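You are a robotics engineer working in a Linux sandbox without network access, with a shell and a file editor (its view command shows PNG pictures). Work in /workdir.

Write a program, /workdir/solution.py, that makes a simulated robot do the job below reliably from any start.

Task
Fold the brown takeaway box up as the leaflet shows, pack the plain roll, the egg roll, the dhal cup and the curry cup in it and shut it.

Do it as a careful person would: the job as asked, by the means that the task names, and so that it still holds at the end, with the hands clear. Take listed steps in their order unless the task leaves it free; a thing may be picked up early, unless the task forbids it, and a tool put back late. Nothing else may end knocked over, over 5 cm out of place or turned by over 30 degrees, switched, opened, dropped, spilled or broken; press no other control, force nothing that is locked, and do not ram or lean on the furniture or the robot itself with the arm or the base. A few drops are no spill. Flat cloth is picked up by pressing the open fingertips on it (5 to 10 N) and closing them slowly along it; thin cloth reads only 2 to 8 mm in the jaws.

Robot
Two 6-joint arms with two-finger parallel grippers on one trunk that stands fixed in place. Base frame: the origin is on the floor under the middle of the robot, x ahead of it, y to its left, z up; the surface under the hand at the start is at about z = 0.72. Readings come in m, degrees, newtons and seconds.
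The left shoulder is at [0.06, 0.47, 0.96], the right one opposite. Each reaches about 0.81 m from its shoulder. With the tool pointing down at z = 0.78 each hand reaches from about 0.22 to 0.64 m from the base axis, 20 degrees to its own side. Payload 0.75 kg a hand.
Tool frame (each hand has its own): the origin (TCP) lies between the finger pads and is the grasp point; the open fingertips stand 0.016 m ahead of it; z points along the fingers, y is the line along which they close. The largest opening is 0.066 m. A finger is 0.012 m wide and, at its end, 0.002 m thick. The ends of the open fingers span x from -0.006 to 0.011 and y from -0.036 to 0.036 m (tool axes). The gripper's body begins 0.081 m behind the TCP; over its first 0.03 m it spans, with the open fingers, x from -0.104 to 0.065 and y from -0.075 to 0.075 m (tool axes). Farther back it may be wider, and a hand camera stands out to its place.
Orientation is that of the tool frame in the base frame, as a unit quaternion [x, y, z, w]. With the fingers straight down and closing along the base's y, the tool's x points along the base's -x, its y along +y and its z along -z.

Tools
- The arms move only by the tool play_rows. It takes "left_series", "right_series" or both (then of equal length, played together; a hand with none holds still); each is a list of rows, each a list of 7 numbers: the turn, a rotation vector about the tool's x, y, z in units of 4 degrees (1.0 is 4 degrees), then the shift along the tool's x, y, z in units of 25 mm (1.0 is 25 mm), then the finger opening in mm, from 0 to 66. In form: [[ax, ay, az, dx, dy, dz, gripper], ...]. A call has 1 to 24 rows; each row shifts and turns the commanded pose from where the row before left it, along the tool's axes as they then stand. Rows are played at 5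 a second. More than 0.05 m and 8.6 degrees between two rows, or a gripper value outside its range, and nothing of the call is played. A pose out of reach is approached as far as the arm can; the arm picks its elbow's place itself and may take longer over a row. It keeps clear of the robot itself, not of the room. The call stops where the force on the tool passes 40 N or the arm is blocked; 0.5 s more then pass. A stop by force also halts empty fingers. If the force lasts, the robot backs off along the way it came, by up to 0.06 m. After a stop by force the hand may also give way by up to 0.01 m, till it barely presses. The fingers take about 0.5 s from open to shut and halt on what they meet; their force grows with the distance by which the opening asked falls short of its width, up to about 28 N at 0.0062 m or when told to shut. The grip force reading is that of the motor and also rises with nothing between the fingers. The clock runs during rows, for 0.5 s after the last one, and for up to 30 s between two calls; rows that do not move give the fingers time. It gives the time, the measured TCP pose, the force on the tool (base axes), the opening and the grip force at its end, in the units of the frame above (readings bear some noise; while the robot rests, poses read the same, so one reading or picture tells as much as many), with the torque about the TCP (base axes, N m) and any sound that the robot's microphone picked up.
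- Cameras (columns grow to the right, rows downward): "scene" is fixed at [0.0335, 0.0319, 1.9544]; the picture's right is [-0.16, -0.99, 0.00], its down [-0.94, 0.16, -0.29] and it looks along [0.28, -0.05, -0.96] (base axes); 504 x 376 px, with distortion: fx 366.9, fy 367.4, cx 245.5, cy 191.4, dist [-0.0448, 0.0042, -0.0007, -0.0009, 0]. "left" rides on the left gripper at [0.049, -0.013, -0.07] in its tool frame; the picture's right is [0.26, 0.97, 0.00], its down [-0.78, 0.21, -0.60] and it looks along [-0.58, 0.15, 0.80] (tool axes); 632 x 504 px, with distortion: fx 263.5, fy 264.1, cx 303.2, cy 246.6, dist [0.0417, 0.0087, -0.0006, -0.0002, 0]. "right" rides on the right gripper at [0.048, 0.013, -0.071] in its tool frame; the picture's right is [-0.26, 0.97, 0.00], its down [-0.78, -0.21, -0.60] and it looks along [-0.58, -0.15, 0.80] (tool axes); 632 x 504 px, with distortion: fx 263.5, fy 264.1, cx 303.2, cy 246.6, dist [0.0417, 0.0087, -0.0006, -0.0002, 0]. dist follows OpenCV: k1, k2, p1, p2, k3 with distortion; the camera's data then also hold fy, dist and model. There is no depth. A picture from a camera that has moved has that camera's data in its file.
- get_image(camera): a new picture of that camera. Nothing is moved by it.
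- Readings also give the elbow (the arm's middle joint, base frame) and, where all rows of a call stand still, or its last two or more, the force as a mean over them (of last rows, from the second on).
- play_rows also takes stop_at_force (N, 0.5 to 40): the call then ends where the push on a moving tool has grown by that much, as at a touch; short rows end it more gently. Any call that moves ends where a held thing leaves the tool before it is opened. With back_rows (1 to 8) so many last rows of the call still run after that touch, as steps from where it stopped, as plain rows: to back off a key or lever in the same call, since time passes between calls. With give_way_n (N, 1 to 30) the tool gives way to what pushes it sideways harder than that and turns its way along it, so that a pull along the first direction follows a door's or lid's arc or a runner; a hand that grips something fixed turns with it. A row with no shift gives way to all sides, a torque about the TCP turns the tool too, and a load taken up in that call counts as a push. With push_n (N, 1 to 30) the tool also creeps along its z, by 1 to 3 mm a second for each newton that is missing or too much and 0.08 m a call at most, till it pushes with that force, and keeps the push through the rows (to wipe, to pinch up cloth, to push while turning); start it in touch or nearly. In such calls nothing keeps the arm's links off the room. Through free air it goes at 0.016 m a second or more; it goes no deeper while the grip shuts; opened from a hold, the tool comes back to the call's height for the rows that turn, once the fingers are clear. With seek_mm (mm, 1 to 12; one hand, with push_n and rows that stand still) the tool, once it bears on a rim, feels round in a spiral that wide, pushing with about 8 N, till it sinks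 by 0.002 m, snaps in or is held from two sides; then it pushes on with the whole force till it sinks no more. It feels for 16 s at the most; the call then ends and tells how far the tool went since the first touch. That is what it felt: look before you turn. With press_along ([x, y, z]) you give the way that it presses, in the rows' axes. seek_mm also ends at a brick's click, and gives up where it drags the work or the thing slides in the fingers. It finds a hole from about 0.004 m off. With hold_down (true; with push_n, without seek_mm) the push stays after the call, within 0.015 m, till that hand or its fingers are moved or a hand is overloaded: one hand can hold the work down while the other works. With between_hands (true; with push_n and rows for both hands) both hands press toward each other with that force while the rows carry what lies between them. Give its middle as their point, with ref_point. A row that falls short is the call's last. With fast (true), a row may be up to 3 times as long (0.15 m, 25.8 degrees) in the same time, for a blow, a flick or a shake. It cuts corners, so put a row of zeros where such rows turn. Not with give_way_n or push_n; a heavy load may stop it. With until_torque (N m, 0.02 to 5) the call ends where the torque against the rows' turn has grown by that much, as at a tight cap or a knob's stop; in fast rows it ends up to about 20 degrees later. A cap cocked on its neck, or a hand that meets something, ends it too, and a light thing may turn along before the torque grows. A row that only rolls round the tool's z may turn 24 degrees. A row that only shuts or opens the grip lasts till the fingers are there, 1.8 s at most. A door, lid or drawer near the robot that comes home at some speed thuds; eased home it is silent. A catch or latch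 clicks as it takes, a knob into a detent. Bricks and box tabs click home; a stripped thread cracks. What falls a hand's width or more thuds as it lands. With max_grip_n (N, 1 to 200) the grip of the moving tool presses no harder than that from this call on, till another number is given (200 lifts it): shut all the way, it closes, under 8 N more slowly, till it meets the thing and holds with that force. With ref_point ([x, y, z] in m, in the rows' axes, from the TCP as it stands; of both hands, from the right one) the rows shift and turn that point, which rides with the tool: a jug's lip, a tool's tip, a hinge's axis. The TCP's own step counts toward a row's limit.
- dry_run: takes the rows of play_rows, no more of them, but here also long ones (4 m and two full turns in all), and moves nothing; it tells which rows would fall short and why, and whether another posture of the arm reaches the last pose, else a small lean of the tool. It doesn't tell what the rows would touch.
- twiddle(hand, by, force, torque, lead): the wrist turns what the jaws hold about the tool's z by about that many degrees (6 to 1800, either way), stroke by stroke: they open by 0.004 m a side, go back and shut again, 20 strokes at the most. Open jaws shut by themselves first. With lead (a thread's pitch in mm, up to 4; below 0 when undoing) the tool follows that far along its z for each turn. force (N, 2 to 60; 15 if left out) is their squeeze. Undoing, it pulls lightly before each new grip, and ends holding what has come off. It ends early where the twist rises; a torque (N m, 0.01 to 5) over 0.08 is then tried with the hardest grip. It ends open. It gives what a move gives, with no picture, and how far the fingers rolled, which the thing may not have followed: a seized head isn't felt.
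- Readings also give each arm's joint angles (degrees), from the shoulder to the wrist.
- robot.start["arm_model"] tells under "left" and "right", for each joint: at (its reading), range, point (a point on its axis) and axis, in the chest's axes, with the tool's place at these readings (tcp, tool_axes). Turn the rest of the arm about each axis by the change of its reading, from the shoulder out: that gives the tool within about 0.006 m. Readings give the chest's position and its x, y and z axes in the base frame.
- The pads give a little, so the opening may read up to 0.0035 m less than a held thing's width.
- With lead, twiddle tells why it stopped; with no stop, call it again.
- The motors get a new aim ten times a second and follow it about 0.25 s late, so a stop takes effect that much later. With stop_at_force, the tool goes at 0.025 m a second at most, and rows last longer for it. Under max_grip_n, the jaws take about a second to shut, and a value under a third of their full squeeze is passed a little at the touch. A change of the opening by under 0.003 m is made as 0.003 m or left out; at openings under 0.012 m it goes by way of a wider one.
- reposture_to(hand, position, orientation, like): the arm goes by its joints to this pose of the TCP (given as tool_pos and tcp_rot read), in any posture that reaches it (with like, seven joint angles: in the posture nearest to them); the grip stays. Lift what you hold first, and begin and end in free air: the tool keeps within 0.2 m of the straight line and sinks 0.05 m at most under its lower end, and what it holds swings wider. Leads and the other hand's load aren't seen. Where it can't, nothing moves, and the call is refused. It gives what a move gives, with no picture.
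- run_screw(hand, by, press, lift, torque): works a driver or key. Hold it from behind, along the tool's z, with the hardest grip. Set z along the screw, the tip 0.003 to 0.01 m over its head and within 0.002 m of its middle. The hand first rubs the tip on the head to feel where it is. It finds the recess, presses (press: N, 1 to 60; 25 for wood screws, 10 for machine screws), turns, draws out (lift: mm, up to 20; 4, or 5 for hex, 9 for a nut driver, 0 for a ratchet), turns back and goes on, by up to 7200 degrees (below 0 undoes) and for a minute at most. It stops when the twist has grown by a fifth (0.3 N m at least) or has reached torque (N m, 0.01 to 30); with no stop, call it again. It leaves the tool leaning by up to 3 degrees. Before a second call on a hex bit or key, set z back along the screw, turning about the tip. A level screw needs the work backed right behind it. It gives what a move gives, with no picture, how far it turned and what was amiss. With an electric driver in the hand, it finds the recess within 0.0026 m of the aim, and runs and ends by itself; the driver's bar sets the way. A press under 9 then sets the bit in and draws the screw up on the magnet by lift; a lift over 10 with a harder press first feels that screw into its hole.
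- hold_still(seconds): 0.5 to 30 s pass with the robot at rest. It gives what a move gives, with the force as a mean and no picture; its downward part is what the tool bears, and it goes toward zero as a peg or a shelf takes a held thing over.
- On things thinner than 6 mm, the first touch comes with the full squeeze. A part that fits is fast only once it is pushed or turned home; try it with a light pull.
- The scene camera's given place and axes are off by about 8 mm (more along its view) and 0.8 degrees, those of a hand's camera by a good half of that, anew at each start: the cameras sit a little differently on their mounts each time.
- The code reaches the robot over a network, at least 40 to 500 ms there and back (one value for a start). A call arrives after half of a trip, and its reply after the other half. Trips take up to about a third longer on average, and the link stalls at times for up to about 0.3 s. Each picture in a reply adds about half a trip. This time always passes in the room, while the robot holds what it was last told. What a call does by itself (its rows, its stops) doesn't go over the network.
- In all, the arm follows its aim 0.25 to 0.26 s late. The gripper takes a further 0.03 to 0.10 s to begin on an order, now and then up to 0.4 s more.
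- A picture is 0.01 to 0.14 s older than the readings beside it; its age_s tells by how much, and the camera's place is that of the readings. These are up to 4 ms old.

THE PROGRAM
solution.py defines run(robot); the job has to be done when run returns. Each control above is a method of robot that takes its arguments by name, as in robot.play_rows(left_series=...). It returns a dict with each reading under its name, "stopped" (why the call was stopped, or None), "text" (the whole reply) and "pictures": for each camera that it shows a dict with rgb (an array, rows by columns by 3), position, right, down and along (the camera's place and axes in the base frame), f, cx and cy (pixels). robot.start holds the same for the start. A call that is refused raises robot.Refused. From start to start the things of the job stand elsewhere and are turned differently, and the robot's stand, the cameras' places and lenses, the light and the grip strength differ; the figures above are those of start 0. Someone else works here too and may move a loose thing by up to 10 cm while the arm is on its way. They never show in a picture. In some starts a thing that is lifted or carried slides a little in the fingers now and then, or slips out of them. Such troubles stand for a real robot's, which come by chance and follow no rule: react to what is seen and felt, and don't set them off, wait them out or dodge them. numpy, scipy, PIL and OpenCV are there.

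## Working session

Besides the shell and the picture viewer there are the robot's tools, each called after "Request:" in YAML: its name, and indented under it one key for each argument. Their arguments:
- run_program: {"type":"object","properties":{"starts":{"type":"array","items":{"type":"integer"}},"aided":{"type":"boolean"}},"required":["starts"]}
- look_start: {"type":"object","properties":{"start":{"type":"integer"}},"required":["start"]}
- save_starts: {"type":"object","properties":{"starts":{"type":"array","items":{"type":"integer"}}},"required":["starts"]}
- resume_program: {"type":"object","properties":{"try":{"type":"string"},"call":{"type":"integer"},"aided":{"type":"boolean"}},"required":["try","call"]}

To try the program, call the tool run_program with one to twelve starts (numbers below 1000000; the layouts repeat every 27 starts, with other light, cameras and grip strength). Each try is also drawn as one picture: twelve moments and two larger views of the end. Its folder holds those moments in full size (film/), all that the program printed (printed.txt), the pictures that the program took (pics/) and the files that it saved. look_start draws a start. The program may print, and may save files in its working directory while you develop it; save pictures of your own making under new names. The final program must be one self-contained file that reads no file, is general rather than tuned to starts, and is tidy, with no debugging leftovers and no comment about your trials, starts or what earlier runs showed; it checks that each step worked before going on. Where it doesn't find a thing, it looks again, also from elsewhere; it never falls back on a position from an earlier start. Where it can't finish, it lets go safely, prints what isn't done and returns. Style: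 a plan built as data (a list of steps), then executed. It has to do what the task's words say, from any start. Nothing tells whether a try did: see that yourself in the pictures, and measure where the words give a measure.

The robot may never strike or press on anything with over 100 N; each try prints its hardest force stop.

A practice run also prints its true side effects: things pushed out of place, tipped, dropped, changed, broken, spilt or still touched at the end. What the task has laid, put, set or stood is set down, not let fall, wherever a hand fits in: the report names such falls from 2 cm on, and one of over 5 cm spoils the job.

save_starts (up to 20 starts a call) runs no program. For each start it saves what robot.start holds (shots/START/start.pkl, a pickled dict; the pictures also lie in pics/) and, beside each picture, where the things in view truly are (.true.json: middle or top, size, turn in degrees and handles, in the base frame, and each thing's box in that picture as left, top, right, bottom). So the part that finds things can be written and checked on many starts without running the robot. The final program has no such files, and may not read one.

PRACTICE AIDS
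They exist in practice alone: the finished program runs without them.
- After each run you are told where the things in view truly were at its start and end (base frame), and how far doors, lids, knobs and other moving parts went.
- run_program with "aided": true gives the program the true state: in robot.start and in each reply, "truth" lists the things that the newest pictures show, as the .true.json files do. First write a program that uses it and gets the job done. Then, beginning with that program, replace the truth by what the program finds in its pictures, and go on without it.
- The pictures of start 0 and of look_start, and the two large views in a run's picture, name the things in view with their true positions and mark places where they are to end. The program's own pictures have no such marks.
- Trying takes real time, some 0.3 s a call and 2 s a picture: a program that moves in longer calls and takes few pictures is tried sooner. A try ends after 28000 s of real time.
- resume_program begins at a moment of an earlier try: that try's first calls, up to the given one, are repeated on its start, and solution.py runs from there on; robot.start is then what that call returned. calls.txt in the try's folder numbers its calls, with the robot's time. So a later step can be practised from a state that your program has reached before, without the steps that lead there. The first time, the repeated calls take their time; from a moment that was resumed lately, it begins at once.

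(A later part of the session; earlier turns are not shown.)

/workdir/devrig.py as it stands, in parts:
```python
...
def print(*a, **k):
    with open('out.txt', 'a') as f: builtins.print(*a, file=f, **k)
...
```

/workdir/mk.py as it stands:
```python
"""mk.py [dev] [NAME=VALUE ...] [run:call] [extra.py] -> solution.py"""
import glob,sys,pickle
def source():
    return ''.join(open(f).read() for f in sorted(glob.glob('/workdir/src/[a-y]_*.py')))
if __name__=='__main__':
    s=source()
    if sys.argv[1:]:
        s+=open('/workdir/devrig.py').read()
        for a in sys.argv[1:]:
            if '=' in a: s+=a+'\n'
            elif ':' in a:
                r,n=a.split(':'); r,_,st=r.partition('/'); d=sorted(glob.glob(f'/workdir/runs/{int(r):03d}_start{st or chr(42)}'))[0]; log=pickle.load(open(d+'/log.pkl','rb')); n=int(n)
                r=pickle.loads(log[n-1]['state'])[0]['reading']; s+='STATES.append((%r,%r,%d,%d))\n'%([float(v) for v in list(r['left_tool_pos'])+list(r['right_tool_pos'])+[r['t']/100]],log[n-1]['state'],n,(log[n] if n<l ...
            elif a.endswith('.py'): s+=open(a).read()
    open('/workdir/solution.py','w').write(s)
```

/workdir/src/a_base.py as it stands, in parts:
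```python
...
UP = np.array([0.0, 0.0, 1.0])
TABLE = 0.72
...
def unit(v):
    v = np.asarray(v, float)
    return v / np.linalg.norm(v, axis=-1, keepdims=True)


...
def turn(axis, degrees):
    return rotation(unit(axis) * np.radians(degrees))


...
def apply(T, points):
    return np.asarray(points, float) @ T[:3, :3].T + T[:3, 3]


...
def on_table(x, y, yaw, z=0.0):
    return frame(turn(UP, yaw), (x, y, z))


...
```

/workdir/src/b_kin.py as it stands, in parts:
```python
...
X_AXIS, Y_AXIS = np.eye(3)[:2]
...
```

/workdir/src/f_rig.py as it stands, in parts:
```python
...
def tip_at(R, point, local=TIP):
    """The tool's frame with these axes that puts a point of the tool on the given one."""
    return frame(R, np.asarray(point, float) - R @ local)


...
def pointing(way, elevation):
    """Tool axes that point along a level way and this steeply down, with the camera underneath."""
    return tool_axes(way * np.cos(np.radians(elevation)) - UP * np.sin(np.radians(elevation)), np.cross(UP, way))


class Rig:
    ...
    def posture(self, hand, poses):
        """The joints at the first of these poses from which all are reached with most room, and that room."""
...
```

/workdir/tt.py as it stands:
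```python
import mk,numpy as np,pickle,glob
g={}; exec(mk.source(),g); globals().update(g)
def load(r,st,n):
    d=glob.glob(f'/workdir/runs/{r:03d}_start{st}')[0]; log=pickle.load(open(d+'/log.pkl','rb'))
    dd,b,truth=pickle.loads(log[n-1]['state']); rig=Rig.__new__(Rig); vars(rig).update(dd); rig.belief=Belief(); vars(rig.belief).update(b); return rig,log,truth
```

Request:
run_program:
  starts: [95,96,97,98,99,100,101,102,103,104,105,106]

```text
start 95: the program ran to its end; ended at 1513 s after 651 calls; force stops 0; side effects: none; picture: runs/096_start95/film.png
truly, at the start (base frame, m): brown takeaway box middle [0.381, 0.246, 0.721], turned -22.0 degrees; plain roll middle [0.51, 0.014, 0.733], turned -91.0 degrees; brown takeaway box inside top [0.382, 0.248, 0.723], turned -22.0 degrees; egg roll middle [0.435, -0.065, 0.733], turned 97.0 degrees; dhal cup middle [0.319, -0.058, 0.734], turned 134.0 degrees; curry cup middle [0.627, -0.082, 0.734], turned -84.0 degrees; brown takeaway box back wall middle [0.423, 0.346, 0.721], turned to -0.0 degrees (shut 90.0, open 0.0); brown takeaway box right side middle [0.495, 0.199, 0.721], turned to 0.0 degrees (shut 90.0, open 0.0); brown takeaway box front wall middle [0.34, 0.146, 0.721], turned to -0.0 degrees (shut 90.0, open 0.0); brown takeaway box inner wall middle [0.317, 0.092, 0.721], turned to -0.0 degrees (shut 90.0, open 0.0); brown takeaway box left side middle [0.267, 0.293, 0.721], turned to 0.0 degrees (shut 90.0, open 0.0); brown takeaway box right back ear middle [0.536, 0.299, 0.721], turned to 0.0 degrees (shut 90.0, open 0.0); brown takeaway box left back ear middle [0.309, 0.393, 0.721], turned to 0.0 degrees (shut 90.0, open 0.0); brown takeaway box wall top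 middle [0.328, 0.119, 0.721], turned to -0.0 degrees (shut 90.0, open 0.0); brown takeaway box right front ear middle [0.454, 0.1, 0.721], turned to -0.0 degrees (shut 90.0, open 0.0); brown takeaway box left front ear middle [0.226, 0.194, 0.721], turned to -0.0 degrees (shut 90.0, open 0.0)
truly, at the end (base frame, m): blue tub lid middle [0.395, 0.71, 0.736], turned 0.0 degrees; folded orange t-shirt middle [0.469, -0.322, 0.749], turned -89.0 degrees; folded orange t-shirt middle [0.476, -0.319, 0.729], turned -91.0 degrees; brown takeaway box back wall middle [0.43, 0.245, 0.748], turned to 87.8 degrees (shut 90.0, open 0.0)
truly, parts that move: brown takeaway box back wall turns from 90 (shut) to 0 (open) degrees: -0 at the start, -2 to 90.5 on the way, 87.8 at the end; brown takeaway box right side turns from 90 (shut) to 0 (open) degrees: 0 at the start, 0 to 139.7 on the way, 89 at the end; brown takeaway box front wall turns from 90 (shut) to 0 (open) degrees: -0 at the start, -0 to 90.6 on the way, 89.5 at the end; brown takeaway box inner wall turns from 90 (shut) to 0 (open) degrees: -0 at the start, -0 to 108.4 on the way, 96.2 at the end; brown takeaway box left side turns from 90 (shut) to 0 (open) degrees: 0 at the start, 0 to 140.3 on the way, 89.7 at the end; brown takeaway box right back ear turns from 90 (shut) to 0 (open) degrees: 0 at the start, -10.5 to 153.4 on the way, 89.7 at the end; brown takeaway box left back ear turns from 90 (shut) to 0 (open) degrees: 0 at the start, -11.8 to 147.3 on the way, 89.8 at the end; brown takeaway box wall top turns from 90 (shut) to 0 (open) degrees: -0 at the start, -0 to 98.4 on the way, 82.9 at the end
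The box is folded, packed and shut.

start 96: the program ran to its end; ended at 1499 s after 638 calls; force stops 0; side effects: none; picture: runs/096_start96/film.png
truly, at the start (base frame, m): brown takeaway box middle [0.381, 0.239, 0.721], turned 11.0 degrees; plain roll middle [0.536, 0.004, 0.733], turned -106.0 degrees; brown takeaway box inside top [0.38, 0.241, 0.723], turned 11.0 degrees; egg roll middle [0.453, -0.104, 0.733], turned -84.0 degrees; dhal cup middle [0.329, -0.025, 0.734], turned 146.0 degrees; curry cup middle [0.429, -0.027, 0.734], turned 96.0 degrees; brown takeaway box right back ear middle [0.482, 0.368, 0.721], turned to 0.0 degrees (shut 90.0, open 0.0); folded orange t-shirt middle [0.469, -0.322, 0.749], turned -89.0 degrees; brown takeaway box inner wall middle [0.411, 0.075, 0.721], turned to -0.0 degrees (shut 90.0, open 0.0); folded orange t-shirt middle [0.476, -0.319, 0.729], turned -91.0 degrees; brown takeaway box right lid wing middle [0.452, 0.471, 0.721], turned to 0.0 degrees (shut 90.0, open 0.0); brown takeaway box back wall middle [0.361, 0.346, 0.721], turned to -0.0 degrees (shut 90.0, open 0.0); brown takeaway box right side middle [0.502, 0.262, 0.721], turned to 0.0 degrees (shut 90.0, open 0.0); brown takeaway box wall top middle [0.406, 0.104, 0.721], turned to -0.0 degrees (shut 90.0, open 0.0); brown takeaway box lid middle [0.342, 0.447, 0.721], turned to -0.0 degrees (shut 90.0, open 0.0); brown takeaway box front wall middle [0.4, 0.133, 0.721], turned to -0.0 degrees (shut 90.0, open 0.0)
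truly, at the end (base frame, m): yellow day tag middle [0.202, 0.693, 0.748], turned -90.0 degrees; blue tub lid middle [0.395, 0.71, 0.736], turned 0.0 degrees; peg holder middle [0.202, 0.735, 0.729], turned -90.0 degrees; folded orange t-shirt middle [0.469, -0.322, 0.749], turned -89.0 degrees; folded orange t-shirt middle [0.476, -0.319, 0.729], turned -91.0 degrees; brown takeaway box back wall middle [0.416, 0.24, 0.748], turned to 87.8 degrees (shut 90.0, open 0.0)
truly, parts that move: brown takeaway box right back ear turns from 90 (shut) to 0 (open) degrees: 0 at the start, -6.7 to 150.7 on the way, 89.8 at the end; brown takeaway box inner wall turns from 90 (shut) to 0 (open) degrees: -0 at the start, -0 to 109 on the way, 97.3 at the end; brown takeaway box right lid wing turns from 90 (shut) to 0 (open) degrees: 0 at the start, 0 to 160.9 on the way, 93.5 at the end; brown takeaway box back wall turns from 90 (shut) to 0 (open) degrees: -0 at the start, -2 to 90.5 on the way, 87.8 at the end; brown takeaway box right side turns from 90 (shut) to 0 (open) degrees: 0 at the start, 0 to 137.9 on the way, 89.7 at the end; brown takeaway box wall top turns from 90 (shut) to 0 (open) degrees: -0 at the start, -0 to 97.7 on the way, 81.9 at the end; brown takeaway box lid turns from 90 (shut) to 0 (open) degrees: -0 at the start, -0.9 to 94.7 on the way, 94.7 at the end; brown takeaway box front wall turns from 90 (shut) to 0 (open) degrees: -0 at the start, -0 to 90.6 on the way, 89.5 at the end
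The box is folded, packed and shut.

start 97: the program ran to its end; ended at 1622 s after 694 calls; force stops 0; side effects: none; picture: runs/096_start97/film.png
truly, at the start (base frame, m): brown takeaway box middle [0.467, 0.192, 0.721], turned 18.0 degrees; plain roll middle [0.528, -0.052, 0.733], turned -111.0 degrees; brown takeaway box inside top [0.467, 0.193, 0.723], turned 18.0 degrees; egg roll middle [0.584, -0.136, 0.733], turned -90.0 degrees; dhal cup middle [0.359, -0.048, 0.734], turned -127.0 degrees; curry cup middle [0.351, -0.148, 0.734], turned 170.0 degrees; brown takeaway box left side middle [0.35, 0.154, 0.721], turned to 0.0 degrees (shut 90.0, open 0.0); brown takeaway box left back ear middle [0.318, 0.257, 0.721], turned to 0.0 degrees (shut 90.0, open 0.0); brown takeaway box back wall middle [0.435, 0.295, 0.721], turned to -0.0 degrees (shut 90.0, open 0.0); brown takeaway box left front ear middle [0.383, 0.052, 0.721], turned to -0.0 degrees (shut 90.0, open 0.0); brown takeaway box front wall middle [0.5, 0.088, 0.721], turned to -0.0 degrees (shut 90.0, open 0.0); brown takeaway box left lid wing middle [0.295, 0.362, 0.721], turned to 0.0 degrees (shut 90.0, open 0.0); brown takeaway box wall top middle [0.509, 0.06, 0.721], turned to -0.0 degrees (shut 90.0, open 0.0); brown takeaway box lid middle [0.403, 0.393, 0.721], turned to 0.0 degrees (shut 90.0, open 0.0); brown takeaway box inner wall middle [0.518, 0.032, 0.721], turned to -0.0 degrees (shut 90.0, open 0.0); brown takeaway box right side middle [0.585, 0.229, 0.721], turned to 0.0 degrees (shut 90.0, open 0.0)
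truly, at the end (base frame, m): brown takeaway box middle [0.412, 0.162, 0.721], turned 0.0 degrees; yellow day tag middle [0.252, 0.643, 0.748], turned -90.0 degrees; peg holder middle [0.252, 0.685, 0.729], turned -90.0 degrees; blue tub lid middle [0.445, 0.66, 0.736], turned 0.0 degrees; folded orange t-shirt middle [0.519, -0.372, 0.749], turned -89.0 degrees; folded orange t-shirt middle [0.526, -0.369, 0.729], turned -91.0 degrees; brown takeaway box back wall middle [0.412, 0.244, 0.748], turned to 87.8 degrees (shut 90.0, open 0.0)
truly, parts that move: brown takeaway box left side turns from 90 (shut) to 0 (open) degrees: 0 at the start, 0 to 140.6 on the way, 89.7 at the end; brown takeaway box left back ear turns from 90 (shut) to 0 (open) degrees: 0 at the start, -14.3 to 148.8 on the way, 89.8 at the end; brown takeaway box back wall turns from 90 (shut) to 0 (open) degrees: -0 at the start, -1.9 to 90.5 on the way, 87.8 at the end; brown takeaway box left front ear turns from 90 (shut) to 0 (open) degrees: -0 at the start, -14.4 to 150.4 on the way, 89.6 at the end; brown takeaway box front wall turns from 90 (shut) to 0 (open) degrees: -0 at the start, -0 to 90.6 on the way, 89.5 at the end; brown takeaway box left lid wing turns from 90 (shut) to 0 (open) degrees: 0 at the start, 0 to 162.5 on the way, 95.1 at the end; brown takeaway box wall top turns from 90 (shut) to 0 (open) degrees: -0 at the start, -0 to 98.2 on the way, 82.1 at the end; brown takeaway box lid turns from 90 (shut) to 0 (open) degrees: 0 at the start, -0.8 to 94.6 on the way, 94.6 at the end
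The box is folded, packed and shut.

start 98: the program ran to its end; ended at 1630 s after 659 calls; force stops 0; side effects: none; picture: runs/096_start98/film.png
truly, at the start (base frame, m): brown takeaway box middle [0.417, 0.207, 0.721], turned -3.0 degrees; plain roll middle [0.489, -0.044, 0.733], turned -88.0 degrees; brown takeaway box inside top [0.417, 0.209, 0.723], turned -3.0 degrees; egg roll middle [0.553, -0.154, 0.733], turned -91.0 degrees; dhal cup middle [0.33, -0.102, 0.734], turned 67.0 degrees; curry cup middle [0.422, -0.109, 0.734], turned -92.0 degrees; brown takeaway box left front ear middle [0.29, 0.105, 0.721], turned to -0.0 degrees (shut 90.0, open 0.0); brown takeaway box left side middle [0.294, 0.213, 0.721], turned to -0.0 degrees (shut 90.0, open 0.0); brown takeaway box front wall middle [0.413, 0.099, 0.721], turned to -0.0 degrees (shut 90.0, open 0.0); brown takeaway box wall top middle [0.411, 0.069, 0.721], turned to -0.0 degrees (shut 90.0, open 0.0); brown takeaway box inner wall middle [0.41, 0.04, 0.721], turned to -0.0 degrees (shut 90.0, open 0.0); brown takeaway box left back ear middle [0.299, 0.32, 0.721], turned to 0.0 degrees (shut 90.0, open 0.0); brown takeaway box back wall middle [0.422, 0.316, 0.721], turned to -0.0 degrees (shut 90.0, open 0.0); brown takeaway box right front ear middle [0.536, 0.095, 0.721], turned to -0.0 degrees (shut 90.0, open 0.0); brown takeaway box right side middle [0.54, 0.202, 0.721], turned to 0.0 degrees (shut 90.0, open 0.0); folded orange t-shirt middle [0.519, -0.372, 0.749], turned -89.0 degrees
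truly, at the end (base frame, m): peg holder middle [0.252, 0.685, 0.729], turned -90.0 degrees; blue tub lid middle [0.445, 0.665, 0.736], turned -2.0 degrees; folded orange t-shirt middle [0.519, -0.372, 0.749], turned -89.0 degrees; folded orange t-shirt middle [0.526, -0.369, 0.729], turned -91.0 degrees; long divider middle [0.321, 0.91, 0.743], turned -90.0 degrees; short divider middle [0.285, 0.91, 0.743], turned -90.0 degrees; short divider middle [0.249, 0.91, 0.743], turned -90.0 degrees; divider rack middle [0.285, 0.91, 0.729], turned -90.0 degrees; brown takeaway box back wall middle [0.418, 0.244, 0.748], turned to 87.8 degrees (shut 90.0, open 0.0)
truly, parts that move: brown takeaway box left front ear turns from 90 (shut) to 0 (open) degrees: -0 at the start, -13.1 to 149.5 on the way, 89.6 at the end; brown takeaway box left side turns from 90 (shut) to 0 (open) degrees: -0 at the start, -0 to 140.9 on the way, 89.7 at the end; brown takeaway box front wall turns from 90 (shut) to 0 (open) degrees: -0 at the start, -0 to 90.6 on the way, 89.5 at the end; brown takeaway box wall top turns from 90 (shut) to 0 (open) degrees: -0 at the start, -0 to 98.4 on the way, 82.7 at the end; brown takeaway box inner wall turns from 90 (shut) to 0 (open) degrees: -0 at the start, -0 to 108.8 on the way, 96.5 at the end; brown takeaway box left back ear turns from 90 (shut) to 0 (open) degrees: 0 at the start, -13 to 146.5 on the way, 89.5 at the end; brown takeaway box back wall turns from 90 (shut) to 0 (open) degrees: -0 at the start, -2 to 90.5 on the way, 87.8 at the end; brown takeaway box right front ear turns from 90 (shut) to 0 (open) degrees: -0 at the start, -12.9 to 147.4 on the way, 89.6 at the end
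The box is folded, packed and shut.

start 99: the program ran to its end; ended at 1917 s after 669 calls; force stops 0; side effects: none; picture: runs/096_start99/film.png
truly, at the start (base frame, m): brown takeaway box middle [0.466, 0.272, 0.721], turned 16.0 degrees; plain roll middle [0.497, 0.009, 0.733], turned -98.0 degrees; brown takeaway box inside top [0.466, 0.273, 0.723], turned 16.0 degrees; egg roll middle [0.552, -0.072, 0.733], turned -79.0 degrees; dhal cup middle [0.319, -0.092, 0.734], turned 85.0 degrees; curry cup middle [0.349, 0.039, 0.734], turned -31.0 degrees; brown takeaway box left side middle [0.348, 0.238, 0.721], turned to 0.0 degrees (shut 90.0, open 0.0); brown takeaway box left front ear middle [0.377, 0.135, 0.721], turned to -0.0 degrees (shut 90.0, open 0.0); brown takeaway box left back ear middle [0.319, 0.342, 0.721], turned to 0.0 degrees (shut 90.0, open 0.0); brown takeaway box front wall middle [0.496, 0.167, 0.721], turned to -0.0 degrees (shut 90.0, open 0.0); brown takeaway box wall top middle [0.504, 0.139, 0.721], turned to -0.0 degrees (shut 90.0, open 0.0); brown takeaway box inner wall middle [0.512, 0.11, 0.721], turned to -0.0 degrees (shut 90.0, open 0.0); brown takeaway box back wall middle [0.437, 0.376, 0.721], turned to -0.0 degrees (shut 90.0, open 0.0); brown takeaway box left lid wing middle [0.3, 0.447, 0.721], turned to 0.0 degrees (shut 90.0, open 0.0); folded orange t-shirt middle [0.469, -0.322, 0.749], turned -89.0 degrees; brown takeaway box right side middle [0.585, 0.305, 0.721], turned to 0.0 degrees (shut 90.0, open 0.0)
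truly, at the end (base frame, m): blue tub lid middle [0.395, 0.71, 0.736], turned 0.0 degrees; folded orange t-shirt middle [0.469, -0.322, 0.749], turned -89.0 degrees; folded orange t-shirt middle [0.476, -0.319, 0.729], turned -91.0 degrees; brown takeaway box back wall middle [0.416, 0.245, 0.748], turned to 87.8 degrees (shut 90.0, open 0.0)
truly, parts that move: brown takeaway box left side turns from 90 (shut) to 0 (open) degrees: 0 at the start, 0 to 142.8 on the way, 89.7 at the end; brown takeaway box left front ear turns from 90 (shut) to 0 (open) degrees: -0 at the start, -18.2 to 148.8 on the way, 89.6 at the end; brown takeaway box left back ear turns from 90 (shut) to 0 (open) degrees: 0 at the start, -18.1 to 149.9 on the way, 89.8 at the end; brown takeaway box front wall turns from 90 (shut) to 0 (open) degrees: -0 at the start, -0 to 90.6 on the way, 89.5 at the end; brown takeaway box wall top turns from 90 (shut) to 0 (open) degrees: -0 at the start, -0 to 98 on the way, 82.7 at the end; brown takeaway box inner wall turns from 90 (shut) to 0 (open) degrees: -0 at the start, -0 to 109.3 on the way, 96.5 at the end; brown takeaway box back wall turns from 90 (shut) to 0 (open) degrees: -0 at the start, -2 to 90.5 on the way, 87.8 at the end; brown takeaway box left lid wing turns from 90 (shut) to 0 (open) degrees: 0 at the start, 0 to 161.3 on the way, 94.3 at the end
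The box is folded, packed and shut.

start 100: the program ran to its end; ended at 209 s after 96 calls; force stops 0; side effects: none; picture: runs/096_start100/film.png
truly, at the start (base frame, m): brown takeaway box middle [0.441, 0.344, 0.721], turned 10.0 degrees; plain roll middle [0.42, 0.048, 0.733], turned -93.0 degrees; brown takeaway box inside top [0.44, 0.346, 0.723], turned 10.0 degrees; egg roll middle [0.598, 0.059, 0.733], turned -90.0 degrees; dhal cup middle [0.305, -0.014, 0.734], turned -155.0 degrees; curry cup middle [0.288, 0.093, 0.734], turned 8.0 degrees; brown takeaway box left side middle [0.319, 0.323, 0.721], turned to 0.0 degrees (shut 90.0, open 0.0); brown takeaway box left front ear middle [0.337, 0.217, 0.721], turned to -0.0 degrees (shut 90.0, open 0.0); brown takeaway box front wall middle [0.459, 0.237, 0.721], turned to -0.0 degrees (shut 90.0, open 0.0); brown takeaway box left back ear middle [0.302, 0.429, 0.721], turned to 0.0 degrees (shut 90.0, open 0.0); brown takeaway box wall top middle [0.464, 0.208, 0.721], turned to -0.0 degrees (shut 90.0, open 0.0); brown takeaway box back wall middle [0.423, 0.451, 0.721], turned to -0.0 degrees (shut 90.0, open 0.0); brown takeaway box inner wall middle [0.469, 0.179, 0.721], turned to -0.0 degrees (shut 90.0, open 0.0); brown takeaway box right side middle [0.562, 0.364, 0.721], turned to 0.0 degrees (shut 90.0, open 0.0); brown takeaway box right front ear middle [0.58, 0.258, 0.721], turned to -0.0 degrees (shut 90.0, open 0.0); brown takeaway box left lid wing middle [0.294, 0.537, 0.721], turned to 0.0 degrees (shut 90.0, open 0.0)
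truly, at the end (base frame, m): brown takeaway box middle [0.441, 0.344, 0.721], turned 10.0 degrees; plain roll middle [0.42, 0.048, 0.733], turned -93.0 degrees; brown takeaway box inside top [0.44, 0.346, 0.723], turned 10.0 degrees; egg roll middle [0.598, 0.059, 0.733], turned -90.0 degrees; dhal cup middle [0.305, -0.014, 0.734], turned -155.0 degrees; curry cup middle [0.288, 0.093, 0.734], turned 8.0 degrees; brown takeaway box back wall middle [0.423, 0.451, 0.721], turned to -0.0 degrees (shut 90.0, open 0.0); brown takeaway box left side middle [0.319, 0.323, 0.721], turned to 0.0 degrees (shut 90.0, open 0.0); brown takeaway box left back ear middle [0.302, 0.429, 0.721], turned to 0.0 degrees (shut 90.0, open 0.0); brown takeaway box front wall middle [0.459, 0.237, 0.721], turned to -0.0 degrees (shut 90.0, open 0.0); brown takeaway box right side middle [0.562, 0.364, 0.721], turned to 0.0 degrees (shut 90.0, open 0.0); brown takeaway box right back ear middle [0.544, 0.47, 0.721], turned to 0.0 degrees (shut 90.0, open 0.0); brown takeaway box wall top middle [0.464, 0.208, 0.721], turned to -0.0 degrees (shut 90.0, open 0.0); brown takeaway box left front ear middle [0.337, 0.217, 0.721], turned to -0.0 degrees (shut 90.0, open 0.0); brown takeaway box lid middle [0.406, 0.552, 0.721], turned to 0.0 degrees (shut 90.0, open 0.0); brown takeaway box right front ear middle [0.58, 0.258, 0.721], turned to -0.0 degrees (shut 90.0, open 0.0)
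truly, parts that move: brown takeaway box left side turns from 90 (shut) to 0 (open) degrees: 0 at the start, 0 to 0 on the way, 0 at the end; brown takeaway box left front ear turns from 90 (shut) to 0 (open) degrees: -0 at the start, -0 to -0 on the way, -0 at the end; brown takeaway box front wall turns from 90 (shut) to 0 (open) degrees: -0 at the start, -0 to -0 on the way, -0 at the end; brown takeaway box left back ear turns from 90 (shut) to 0 (open) degrees: 0 at the start, 0 to 0 on the way, 0 at the end; brown takeaway box wall top turns from 90 (shut) to 0 (open) degrees: -0 at the start, -0 to -0 on the way, -0 at the end; brown takeaway box back wall turns from 90 (shut) to 0 (open) degrees: -0 at the start, -0 to -0 on the way, -0 at the end; brown takeaway box inner wall turns from 90 (shut) to 0 (open) degrees: -0 at the start, -0 to -0 on the way, -0 at the end; brown takeaway box right side turns from 90 (shut) to 0 (open) degrees: 0 at the start, 0 to 0 on the way, 0 at the end
look over the table: the left hand does not reach there
look over the table: the left hand does not reach there
look over the table: the left hand does not reach there
look over the table: the left hand does not reach there
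Not done: look over the table; fold a side up; set the blank square; fold the right side up; fold the left side up; set the blank square; fold the right front ear in; fold the left front ear in; fold the right back ear in; fold the left back ear in; check the front ears; set the box square; fold the front wall up; bring the box near the right arm; fold the wall top and the inner wall over; check the back ears; set the box square; fold the right lid wing up; move the box away from the left shoulder; fold the left lid wing up; fold the lid flap up; set the box square; fold the back wall up; look for the food; pack the plain roll; pack the egg roll; pack the dhal cup; pack the curry cup; bring the box near the right arm; shut the lid

start 101: the program ran to its end; ended at 1632 s after 651 calls; force stops 0; side effects: none; picture: runs/096_start101/film.png
truly, at the start (base frame, m): brown takeaway box middle [0.396, 0.225, 0.721], turned 22.0 degrees; plain roll middle [0.481, 0.006, 0.733], turned -90.0 degrees; brown takeaway box inside top [0.396, 0.227, 0.723], turned 22.0 degrees; egg roll middle [0.53, -0.081, 0.733], turned -97.0 degrees; dhal cup middle [0.423, -0.098, 0.734], turned 15.0 degrees; curry cup middle [0.316, -0.016, 0.734], turned 175.0 degrees; brown takeaway box back wall middle [0.356, 0.326, 0.721], turned to -0.0 degrees (shut 90.0, open 0.0); brown takeaway box right side middle [0.511, 0.271, 0.721], turned to 0.0 degrees (shut 90.0, open 0.0); brown takeaway box left side middle [0.282, 0.18, 0.721], turned to 0.0 degrees (shut 90.0, open 0.0); brown takeaway box front wall middle [0.436, 0.125, 0.721], turned to -0.0 degrees (shut 90.0, open 0.0); brown takeaway box right back ear middle [0.471, 0.371, 0.721], turned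 to 0.0 degrees (shut 90.0, open 0.0); brown takeaway box left back ear middle [0.242, 0.28, 0.721], turned to 0.0 degrees (shut 90.0, open 0.0); brown takeaway box wall top middle [0.447, 0.097, 0.721], turned to -0.0 degrees (shut 90.0, open 0.0); brown takeaway box right front ear middle [0.55, 0.171, 0.721], turned to -0.0 degrees (shut 90.0, open 0.0); brown takeaway box lid middle [0.318, 0.422, 0.721], turned to -0.0 degrees (shut 90.0, open 0.0); brown takeaway box left front ear middle [0.322, 0.08, 0.721], turned to -0.0 degrees (shut 90.0, open 0.0)
truly, at the end (base frame, m): yellow day tag middle [0.202, 0.693, 0.748], turned -90.0 degrees; blue tub lid middle [0.395, 0.71, 0.736], turned 0.0 degrees; peg holder middle [0.202, 0.735, 0.729], turned -90.0 degrees; folded orange t-shirt middle [0.469, -0.322, 0.749], turned -89.0 degrees; folded orange t-shirt middle [0.476, -0.319, 0.729], turned -91.0 degrees; brown takeaway box back wall middle [0.422, 0.246, 0.748], turned to 87.8 degrees (shut 90.0, open 0.0)
truly, parts that move: brown takeaway box back wall turns from 90 (shut) to 0 (open) degrees: -0 at the start, -2 to 90.5 on the way, 87.8 at the end; brown takeaway box right side turns from 90 (shut) to 0 (open) degrees: 0 at the start, 0 to 139.5 on the way, 88.8 at the end; brown takeaway box left side turns from 90 (shut) to 0 (open) degrees: 0 at the start, 0 to 140.2 on the way, 89.7 at the end; brown takeaway box front wall turns from 90 (shut) to 0 (open) degrees: -0 at the start, -0 to 90.6 on the way, 89.5 at the end; brown takeaway box right back ear turns from 90 (shut) to 0 (open) degrees: 0 at the start, -10 to 153.3 on the way, 89.8 at the end; brown takeaway box left back ear turns from 90 (shut) to 0 (open) degrees: 0 at the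 start, -11.4 to 148.3 on the way, 89.8 at the end; brown takeaway box wall top turns from 90 (shut) to 0 (open) degrees: -0 at the start, -0.4 to 98.5 on the way, 81.8 at the end; brown takeaway box right front ear turns from 90 (shut) to 0 (open) degrees: -0 at the start, -10.1 to 143.7 on the way, 89.6 at the end
The box is folded, packed and shut.

start 102: the program ran to its end; ended at 1759 s after 661 calls; force stops 0; side effects: none; picture: runs/096_start102/film.png
truly, at the start (base frame, m): brown takeaway box middle [0.401, 0.282, 0.721], turned -1.0 degrees; plain roll middle [0.555, 0.045, 0.733], turned 78.0 degrees; brown takeaway box inside top [0.401, 0.284, 0.723], turned -1.0 degrees; egg roll middle [0.574, -0.026, 0.733], turned -89.0 degrees; dhal cup middle [0.281, 0.044, 0.734], turned 83.0 degrees; curry cup middle [0.39, -0.028, 0.734], turned 170.0 degrees; brown takeaway box back wall middle [0.403, 0.39, 0.721], turned to -0.0 degrees (shut 90.0, open 0.0); brown takeaway box right back ear middle [0.526, 0.388, 0.721], turned to 0.0 degrees (shut 90.0, open 0.0); brown takeaway box right side middle [0.524, 0.28, 0.721], turned to 0.0 degrees (shut 90.0, open 0.0); brown takeaway box lid middle [0.404, 0.493, 0.721], turned to 0.0 degrees (shut 90.0, open 0.0); brown takeaway box right lid wing middle [0.517, 0.495, 0.721], turned to 0.0 degrees (shut 90.0, open 0.0); brown takeaway box left back ear middle [0.28, 0.391, 0.721], turned to 0.0 degrees (shut 90.0, open 0.0); brown takeaway box left side middle [0.278, 0.284, 0.721], turned to 0.0 degrees (shut 90.0, open 0.0); brown takeaway box front wall middle [0.4, 0.174, 0.721], turned to -0.0 degrees (shut 90.0, open 0.0); brown takeaway box right front ear middle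 [0.523, 0.173, 0.721], turned to -0.0 degrees (shut 90.0, open 0.0); brown takeaway box left lid wing middle [0.292, 0.498, 0.721], turned to 0.0 degrees (shut 90.0, open 0.0)
truly, at the end (base frame, m): blue tub lid middle [0.395, 0.76, 0.736], turned 0.0 degrees; yellow day tag middle [0.202, 0.743, 0.748], turned -90.0 degrees; peg holder middle [0.202, 0.785, 0.729], turned -90.0 degrees; folded orange t-shirt middle [0.469, -0.272, 0.749], turned -89.0 degrees; brown takeaway box back wall middle [0.421, 0.243, 0.748], turned to 87.8 degrees (shut 90.0, open 0.0); folded orange t-shirt middle [0.476, -0.269, 0.729], turned -91.0 degrees
truly, parts that move: brown takeaway box back wall turns from 90 (shut) to 0 (open) degrees: -0 at the start, -5.8 to 90.5 on the way, 87.8 at the end; brown takeaway box right back ear turns from 90 (shut) to 0 (open) degrees: 0 at the start, -11.2 to 152.3 on the way, 89.8 at the end; brown takeaway box right side turns from 90 (shut) to 0 (open) degrees: 0 at the start, 0 to 140.1 on the way, 89.7 at the end; brown takeaway box lid turns from 90 (shut) to 0 (open) degrees: 0 at the start, -3.5 to 94.7 on the way, 94.7 at the end; brown takeaway box right lid wing turns from 90 (shut) to 0 (open) degrees: 0 at the start, 0 to 161.9 on the way, 93.1 at the end; brown takeaway box left back ear turns from 90 (shut) to 0 (open) degrees: 0 at the start, -6.6 to 143.2 on the way, 89.8 at the end; brown takeaway box left side turns from 90 (shut) to 0 (open) degrees: 0 at the start, 0 to 137.8 on the way, 89.7 at the end; brown takeaway box front wall turns from 90 (shut) to 0 (open) degrees: -0 at the start, -0 to 90.6 on the way, 89.5 at the end
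The box is folded, packed and shut.

start 103: the program ran to its end; ended at 1651 s after 677 calls; force stops 1, the hardest at 43 N; side effects: none; picture: runs/096_start103/film.png
truly, at the start (base frame, m): brown takeaway box middle [0.412, 0.18, 0.721], turned 3.0 degrees; plain roll middle [0.54, -0.065, 0.733], turned -94.0 degrees; brown takeaway box inside top [0.412, 0.182, 0.723], turned 3.0 degrees; egg roll middle [0.553, -0.131, 0.733], turned -87.0 degrees; dhal cup middle [0.377, -0.052, 0.734], turned -148.0 degrees; curry cup middle [0.437, -0.142, 0.734], turned 111.0 degrees; brown takeaway box left side middle [0.289, 0.174, 0.721], turned to -0.0 degrees (shut 90.0, open 0.0); brown takeaway box back wall middle [0.407, 0.288, 0.721], turned to -0.0 degrees (shut 90.0, open 0.0); brown takeaway box front wall middle [0.418, 0.072, 0.721], turned to -0.0 degrees (shut 90.0, open 0.0); brown takeaway box left back ear middle [0.284, 0.281, 0.721], turned to 0.0 degrees (shut 90.0, open 0.0); brown takeaway box left front ear middle [0.295, 0.066, 0.721], turned to -0.0 degrees (shut 90.0, open 0.0); brown takeaway box inner wall middle [0.421, 0.013, 0.721], turned to -0.0 degrees (shut 90.0, open 0.0); folded orange t-shirt middle [0.519, -0.372, 0.749], turned -89.0 degrees; brown takeaway box wall top middle [0.42, 0.042, 0.721], turned to -0.0 degrees (shut 90.0, open 0.0); brown takeaway box right side middle [0.535, 0.186, 0.721], turned to 0.0 degrees (shut 90.0, open 0.0); folded orange t-shirt middle [0.526, -0.369, 0.729], turned -91.0 degrees
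truly, at the end (base frame, m): yellow day tag middle [0.252, 0.643, 0.748], turned -90.0 degrees; blue tub lid middle [0.445, 0.66, 0.736], turned 0.0 degrees; peg holder middle [0.252, 0.685, 0.729], turned -90.0 degrees; folded orange t-shirt middle [0.519, -0.372, 0.749], turned -89.0 degrees; folded orange t-shirt middle [0.526, -0.369, 0.729], turned -91.0 degrees; brown takeaway box back wall middle [0.418, 0.236, 0.748], turned to 87.8 degrees (shut 90.0, open 0.0)
truly, parts that move: brown takeaway box left side turns from 90 (shut) to 0 (open) degrees: -0 at the start, -0 to 141.8 on the way, 89.7 at the end; brown takeaway box back wall turns from 90 (shut) to 0 (open) degrees: -0 at the start, -2 to 90.5 on the way, 87.8 at the end; brown takeaway box front wall turns from 90 (shut) to 0 (open) degrees: -0 at the start, -0 to 90.6 on the way, 89.5 at the end; brown takeaway box left back ear turns from 90 (shut) to 0 (open) degrees: 0 at the start, -15.7 to 147.8 on the way, 89.8 at the end; brown takeaway box left front ear turns from 90 (shut) to 0 (open) degrees: -0 at the start, -15.8 to 148.5 on the way, 89.6 at the end; brown takeaway box inner wall turns from 90 (shut) to 0 (open) degrees: -0 at the start, -0 to 108.7 on the way, 97.2 at the end; brown takeaway box wall top turns from 90 (shut) to 0 (open) degrees: -0 at the start, -0 to 98.3 on the way, 82 at the end; brown takeaway box right side turns from 90 (shut) to 0 (open) degrees: 0 at the start, 0 to 140.5 on the way, 89.7 at the end
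The box is folded, packed and shut.

start 104: the program ran to its end; ended at 1585 s after 685 calls; force stops 1, the hardest at 42 N; side effects: none; picture: runs/096_start104/film.png
truly, at the start (base frame, m): brown takeaway box middle [0.489, 0.261, 0.721], turned -9.0 degrees; plain roll middle [0.577, 0.01, 0.733], turned 86.0 degrees; brown takeaway box inside top [0.489, 0.262, 0.723], turned -9.0 degrees; egg roll middle [0.589, -0.076, 0.733], turned -81.0 degrees; dhal cup middle [0.335, -0.068, 0.734], turned -118.0 degrees; curry cup middle [0.459, -0.063, 0.734], turned 50.0 degrees; brown takeaway box left front ear middle [0.351, 0.173, 0.721], turned to -0.0 degrees (shut 90.0, open 0.0); brown takeaway box left side middle [0.367, 0.28, 0.721], turned to 0.0 degrees (shut 90.0, open 0.0); folded orange t-shirt middle [0.519, -0.322, 0.749], turned -89.0 degrees; brown takeaway box front wall middle [0.473, 0.154, 0.721], turned to -0.0 degrees (shut 90.0, open 0.0); brown takeaway box wall top middle [0.468, 0.124, 0.721], turned to -0.0 degrees (shut 90.0, open 0.0); brown takeaway box inner wall middle [0.463, 0.095, 0.721], turned to -0.0 degrees (shut 90.0, open 0.0); folded orange t-shirt middle [0.526, -0.319, 0.729], turned -91.0 degrees; brown takeaway box left back ear middle [0.384, 0.386, 0.721], turned to 0.0 degrees (shut 90.0, open 0.0); brown takeaway box back wall middle [0.506, 0.368, 0.721], turned to -0.0 degrees (shut 90.0, open 0.0); brown takeaway box right front ear middle [0.594, 0.136, 0.721], turned to -0.0 degrees (shut 90.0, open 0.0)
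truly, at the end (base frame, m): yellow day tag middle [0.252, 0.693, 0.748], turned -90.0 degrees; blue tub lid middle [0.445, 0.71, 0.736], turned 0.0 degrees; peg holder middle [0.252, 0.735, 0.729], turned -90.0 degrees; folded orange t-shirt middle [0.519, -0.322, 0.749], turned -89.0 degrees; folded orange t-shirt middle [0.526, -0.319, 0.729], turned -91.0 degrees; brown takeaway box back wall middle [0.425, 0.237, 0.748], turned to 87.8 degrees (shut 90.0, open 0.0)
truly, parts that move: brown takeaway box left front ear turns from 90 (shut) to 0 (open) degrees: -0 at the start, -18.9 to 149.5 on the way, 89.6 at the end; brown takeaway box left side turns from 90 (shut) to 0 (open) degrees: 0 at the start, 0 to 143 on the way, 89.7 at the end; brown takeaway box front wall turns from 90 (shut) to 0 (open) degrees: -0 at the start, -0 to 90.6 on the way, 89.5 at the end; brown takeaway box wall top turns from 90 (shut) to 0 (open) degrees: -0 at the start, -0 to 98.3 on the way, 82.2 at the end; brown takeaway box inner wall turns from 90 (shut) to 0 (open) degrees: -0 at the start, -0 to 108.4 on the way, 97 at the end; brown takeaway box left back ear turns from 90 (shut) to 0 (open) degrees: 0 at the start, -18.8 to 146.5 on the way, 89.5 at the end; brown takeaway box back wall turns from 90 (shut) to 0 (open) degrees: -0 at the start, -2 to 90.5 on the way, 87.8 at the end; brown takeaway box right front ear turns from 90 (shut) to 0 (open) degrees: -0 at the start, -7.7 to 147.8 on the way, 89.6 at the end
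The box is folded, packed and shut.

start 105: the program ran to its end; ended at 1696 s after 677 calls; force stops 0; side effects: none; picture: runs/096_start105/film.png
truly, at the start (base frame, m): brown takeaway box middle [0.436, 0.309, 0.721], turned -18.0 degrees; plain roll middle [0.583, 0.122, 0.733], turned -89.0 degrees; brown takeaway box inside top [0.436, 0.311, 0.723], turned -18.0 degrees; egg roll middle [0.538, 0.034, 0.733], turned -108.0 degrees; dhal cup middle [0.327, 0.014, 0.734], turned 168.0 degrees; curry cup middle [0.401, 0.029, 0.734], turned -173.0 degrees; brown takeaway box left side middle [0.319, 0.348, 0.721], turned to 0.0 degrees (shut 90.0, open 0.0); brown takeaway box left front ear middle [0.285, 0.246, 0.721], turned to -0.0 degrees (shut 90.0, open 0.0); brown takeaway box front wall middle [0.401, 0.206, 0.721], turned to -0.0 degrees (shut 90.0, open 0.0); brown takeaway box left back ear middle [0.353, 0.45, 0.721], turned to 0.0 degrees (shut 90.0, open 0.0); brown takeaway box inner wall middle [0.383, 0.15, 0.721], turned to -0.0 degrees (shut 90.0, open 0.0); brown takeaway box wall top middle [0.392, 0.178, 0.721], turned to -0.0 degrees (shut 90.0, open 0.0); brown takeaway box back wall middle [0.47, 0.412, 0.721], turned to -0.0 degrees (shut 90.0, open 0.0); brown takeaway box right side middle [0.553, 0.27, 0.721], turned to 0.0 degrees (shut 90.0, open 0.0); folded orange t-shirt middle [0.519, -0.222, 0.749], turned -89.0 degrees; brown takeaway box right front ear middle [0.518, 0.168, 0.721], turned to -0.0 degrees (shut 90.0, open 0.0)
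truly, at the end (base frame, m): yellow day tag middle [0.252, 0.793, 0.748], turned -90.0 degrees; blue tub lid middle [0.445, 0.81, 0.736], turned 0.0 degrees; peg holder middle [0.252, 0.835, 0.729], turned -90.0 degrees; brown takeaway box back wall middle [0.421, 0.241, 0.748], turned to 87.8 degrees (shut 90.0, open 0.0)
truly, parts that move: brown takeaway box left side turns from 90 (shut) to 0 (open) degrees: 0 at the start, 0 to 140.3 on the way, 89.7 at the end; brown takeaway box left front ear turns from 90 (shut) to 0 (open) degrees: -0 at the start, -11.7 to 148.5 on the way, 89.6 at the end; brown takeaway box front wall turns from 90 (shut) to 0 (open) degrees: -0 at the start, -0 to 90.6 on the way, 89.5 at the end; brown takeaway box left back ear turns from 90 (shut) to 0 (open) degrees: 0 at the start, -11.7 to 148.8 on the way, 89.5 at the end; brown takeaway box inner wall turns from 90 (shut) to 0 (open) degrees: -0 at the start, -0 to 108.9 on the way, 97.1 at the end; brown takeaway box wall top turns from 90 (shut) to 0 (open) degrees: -0 at the start, -0 to 98.4 on the way, 82 at the end; brown takeaway box back wall turns from 90 (shut) to 0 (open) degrees: -0 at the start, -1.9 to 90.5 on the way, 87.8 at the end; brown takeaway box right side turns from 90 (shut) to 0 (open) degrees: 0 at the start, 0 to 139 on the way, 89.7 at the end
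The box is folded, packed and shut.

start 106: the program ran to its end; ended at 1731 s after 696 calls; force stops 0; side effects: none; picture: runs/096_start106/film.png
truly, at the start (base frame, m): brown takeaway box middle [0.463, 0.152, 0.721], turned 15.0 degrees; plain roll middle [0.565, -0.051, 0.733], turned -90.0 degrees; brown takeaway box inside top [0.462, 0.154, 0.723], turned 15.0 degrees; egg roll middle [0.476, -0.16, 0.733], turned -92.0 degrees; dhal cup middle [0.364, -0.063, 0.734], turned 105.0 degrees; curry cup middle [0.35, -0.146, 0.734], turned -71.0 degrees; folded orange t-shirt middle [0.519, -0.372, 0.749], turned -89.0 degrees; folded orange t-shirt middle [0.526, -0.369, 0.729], turned -91.0 degrees; brown takeaway box inner wall middle [0.506, -0.009, 0.721], turned to -0.0 degrees (shut 90.0, open 0.0); brown takeaway box left side middle [0.344, 0.121, 0.721], turned to 0.0 degrees (shut 90.0, open 0.0); brown takeaway box left front ear middle [0.372, 0.017, 0.721], turned to -0.0 degrees (shut 90.0, open 0.0); brown takeaway box left back ear middle [0.316, 0.224, 0.721], turned to 0.0 degrees (shut 90.0, open 0.0); brown takeaway box wall top middle [0.499, 0.019, 0.721], turned to -0.0 degrees (shut 90.0, open 0.0); brown takeaway box front wall middle [0.491, 0.048, 0.721], turned to -0.0 degrees (shut 90.0, open 0.0); brown takeaway box back wall middle [0.435, 0.257, 0.721], turned to -0.0 degrees (shut 90.0, open 0.0); brown takeaway box left lid wing middle [0.299, 0.331, 0.721], turned to 0.0 degrees (shut 90.0, open 0.0)
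truly, at the end (base frame, m): yellow day tag middle [0.252, 0.643, 0.748], turned -90.0 degrees; peg holder middle [0.252, 0.685, 0.729], turned -90.0 degrees; blue tub lid middle [0.445, 0.66, 0.736], turned 0.0 degrees; folded orange t-shirt middle [0.519, -0.372, 0.749], turned -89.0 degrees; folded orange t-shirt middle [0.526, -0.369, 0.729], turned -91.0 degrees; brown takeaway box back wall middle [0.417, 0.234, 0.748], turned to 87.8 degrees (shut 90.0, open 0.0)
truly, parts that move: brown takeaway box inner wall turns from 90 (shut) to 0 (open) degrees: -0 at the start, -0 to 108.6 on the way, 97.7 at the end; brown takeaway box left side turns from 90 (shut) to 0 (open) degrees: 0 at the start, 0 to 138.2 on the way, 89.7 at the end; brown takeaway box left front ear turns from 90 (shut) to 0 (open) degrees: -0 at the start, -7.4 to 152.3 on the way, 89.6 at the end; brown takeaway box left back ear turns from 90 (shut) to 0 (open) degrees: 0 at the start, -7.3 to 143.3 on the way, 89.8 at the end; brown takeaway box wall top turns from 90 (shut) to 0 (open) degrees: -0 at the start, -0 to 98.3 on the way, 81.4 at the end; brown takeaway box front wall turns from 90 (shut) to 0 (open) degrees: -0 at the start, -0 to 90.6 on the way, 89.5 at the end; brown takeaway box back wall turns from 90 (shut) to 0 (open) degrees: -0 at the start, -1.9 to 90.5 on the way, 87.8 at the end; brown takeaway box left lid wing turns from 90 (shut) to 0 (open) degrees: 0 at the start, 0 to 162.3 on the way, 94.7 at the end
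The box is folded, packed and shut.
```

```bash
cd /workdir; head -30 runs/096_start100/calls.txt | cut -c1-110; cat > a_.py <<'EOF'
from tt import *
rig,log,tr=load(93,86,8)
rig.hints=[]
def reach(rig,hand,target,options):
    def pose(option):
        way, elevation, distance = option
        sighted = rig.belief.mounts[hand][:3, 3] + distance * unit([-0.36, 0, 0.93])
        return tip_at(pointing(unit(way), elevation), target, sighted)
    return max(rig.posture(hand,[pose(o)])[1] for o in options)
for hand, y, views in (("right", -0.12, ((60, 85, 0.34), (90, 70, 0.3), (70, 60, 0.26))),("left", 0.03, ((0, 90, 0.36), (-90, 90, 0.28), (80, 100, 0.28), (0, 65, 0.26)))):
    for bearing, elevation, distance in views:
        print(hand,bearing,elevation)
        for by in (0.15,0.25,0.3,0.344,0.42):
            out=[]
            for bx in (0.36,0.40,0.441,0.48,0.53,0.58):
                options = [(turn(UP, bearing) @ X_AXIS, elevation - less, distance + less / 400) for less in range(0, 51, 10)]
                out.append(round(reach(rig,hand,apply(on_table(bx,by,10,TABLE),(0,y,0)),options)))
            if min(out)<6: print('   ',by,out)
EOF
python3 a_.py
```

```text
1 2.7 s play_rows
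2 2.9 s get_image
3 8.1 s play_rows
4 8.3 s get_image
5 8.8 s get_image
6 15.4 s play_rows
7 16.7 s play_rows
8 17.0 s get_image
9 20.8 s play_rows
10 21.1 s get_image
11 24.1 s play_rows
12 24.4 s get_image
13 30.5 s play_rows
14 32.6 s play_rows
15 35.0 s play_rows
16 35.2 s get_image
17 40.1 s play_rows
18 40.3 s get_image
19 46.5 s play_rows
20 48.3 s play_rows
21 48.5 s get_image
22 50.6 s play_rows
23 52.5 s play_rows
24 53.9 s play_rows
25 58.4 s play_rows
26 58.7 s get_image
27 60.0 s get_image
28 60.5 s get_image
29 60.9 s get_image
30 67.3 s play_rows
right 60 85
right 90 70
    0.3 [27, 28, 26, 24, 15, -1]
    0.344 [27, 25, 24, 20, 10, -1]
    0.42 [23, 20, 17, 10, -1, -1]
right 70 60
    0.42 [13, 15, 11, 10, 10, 4]
left 0 90
left -90 90
left 80 100
left 0 65
```

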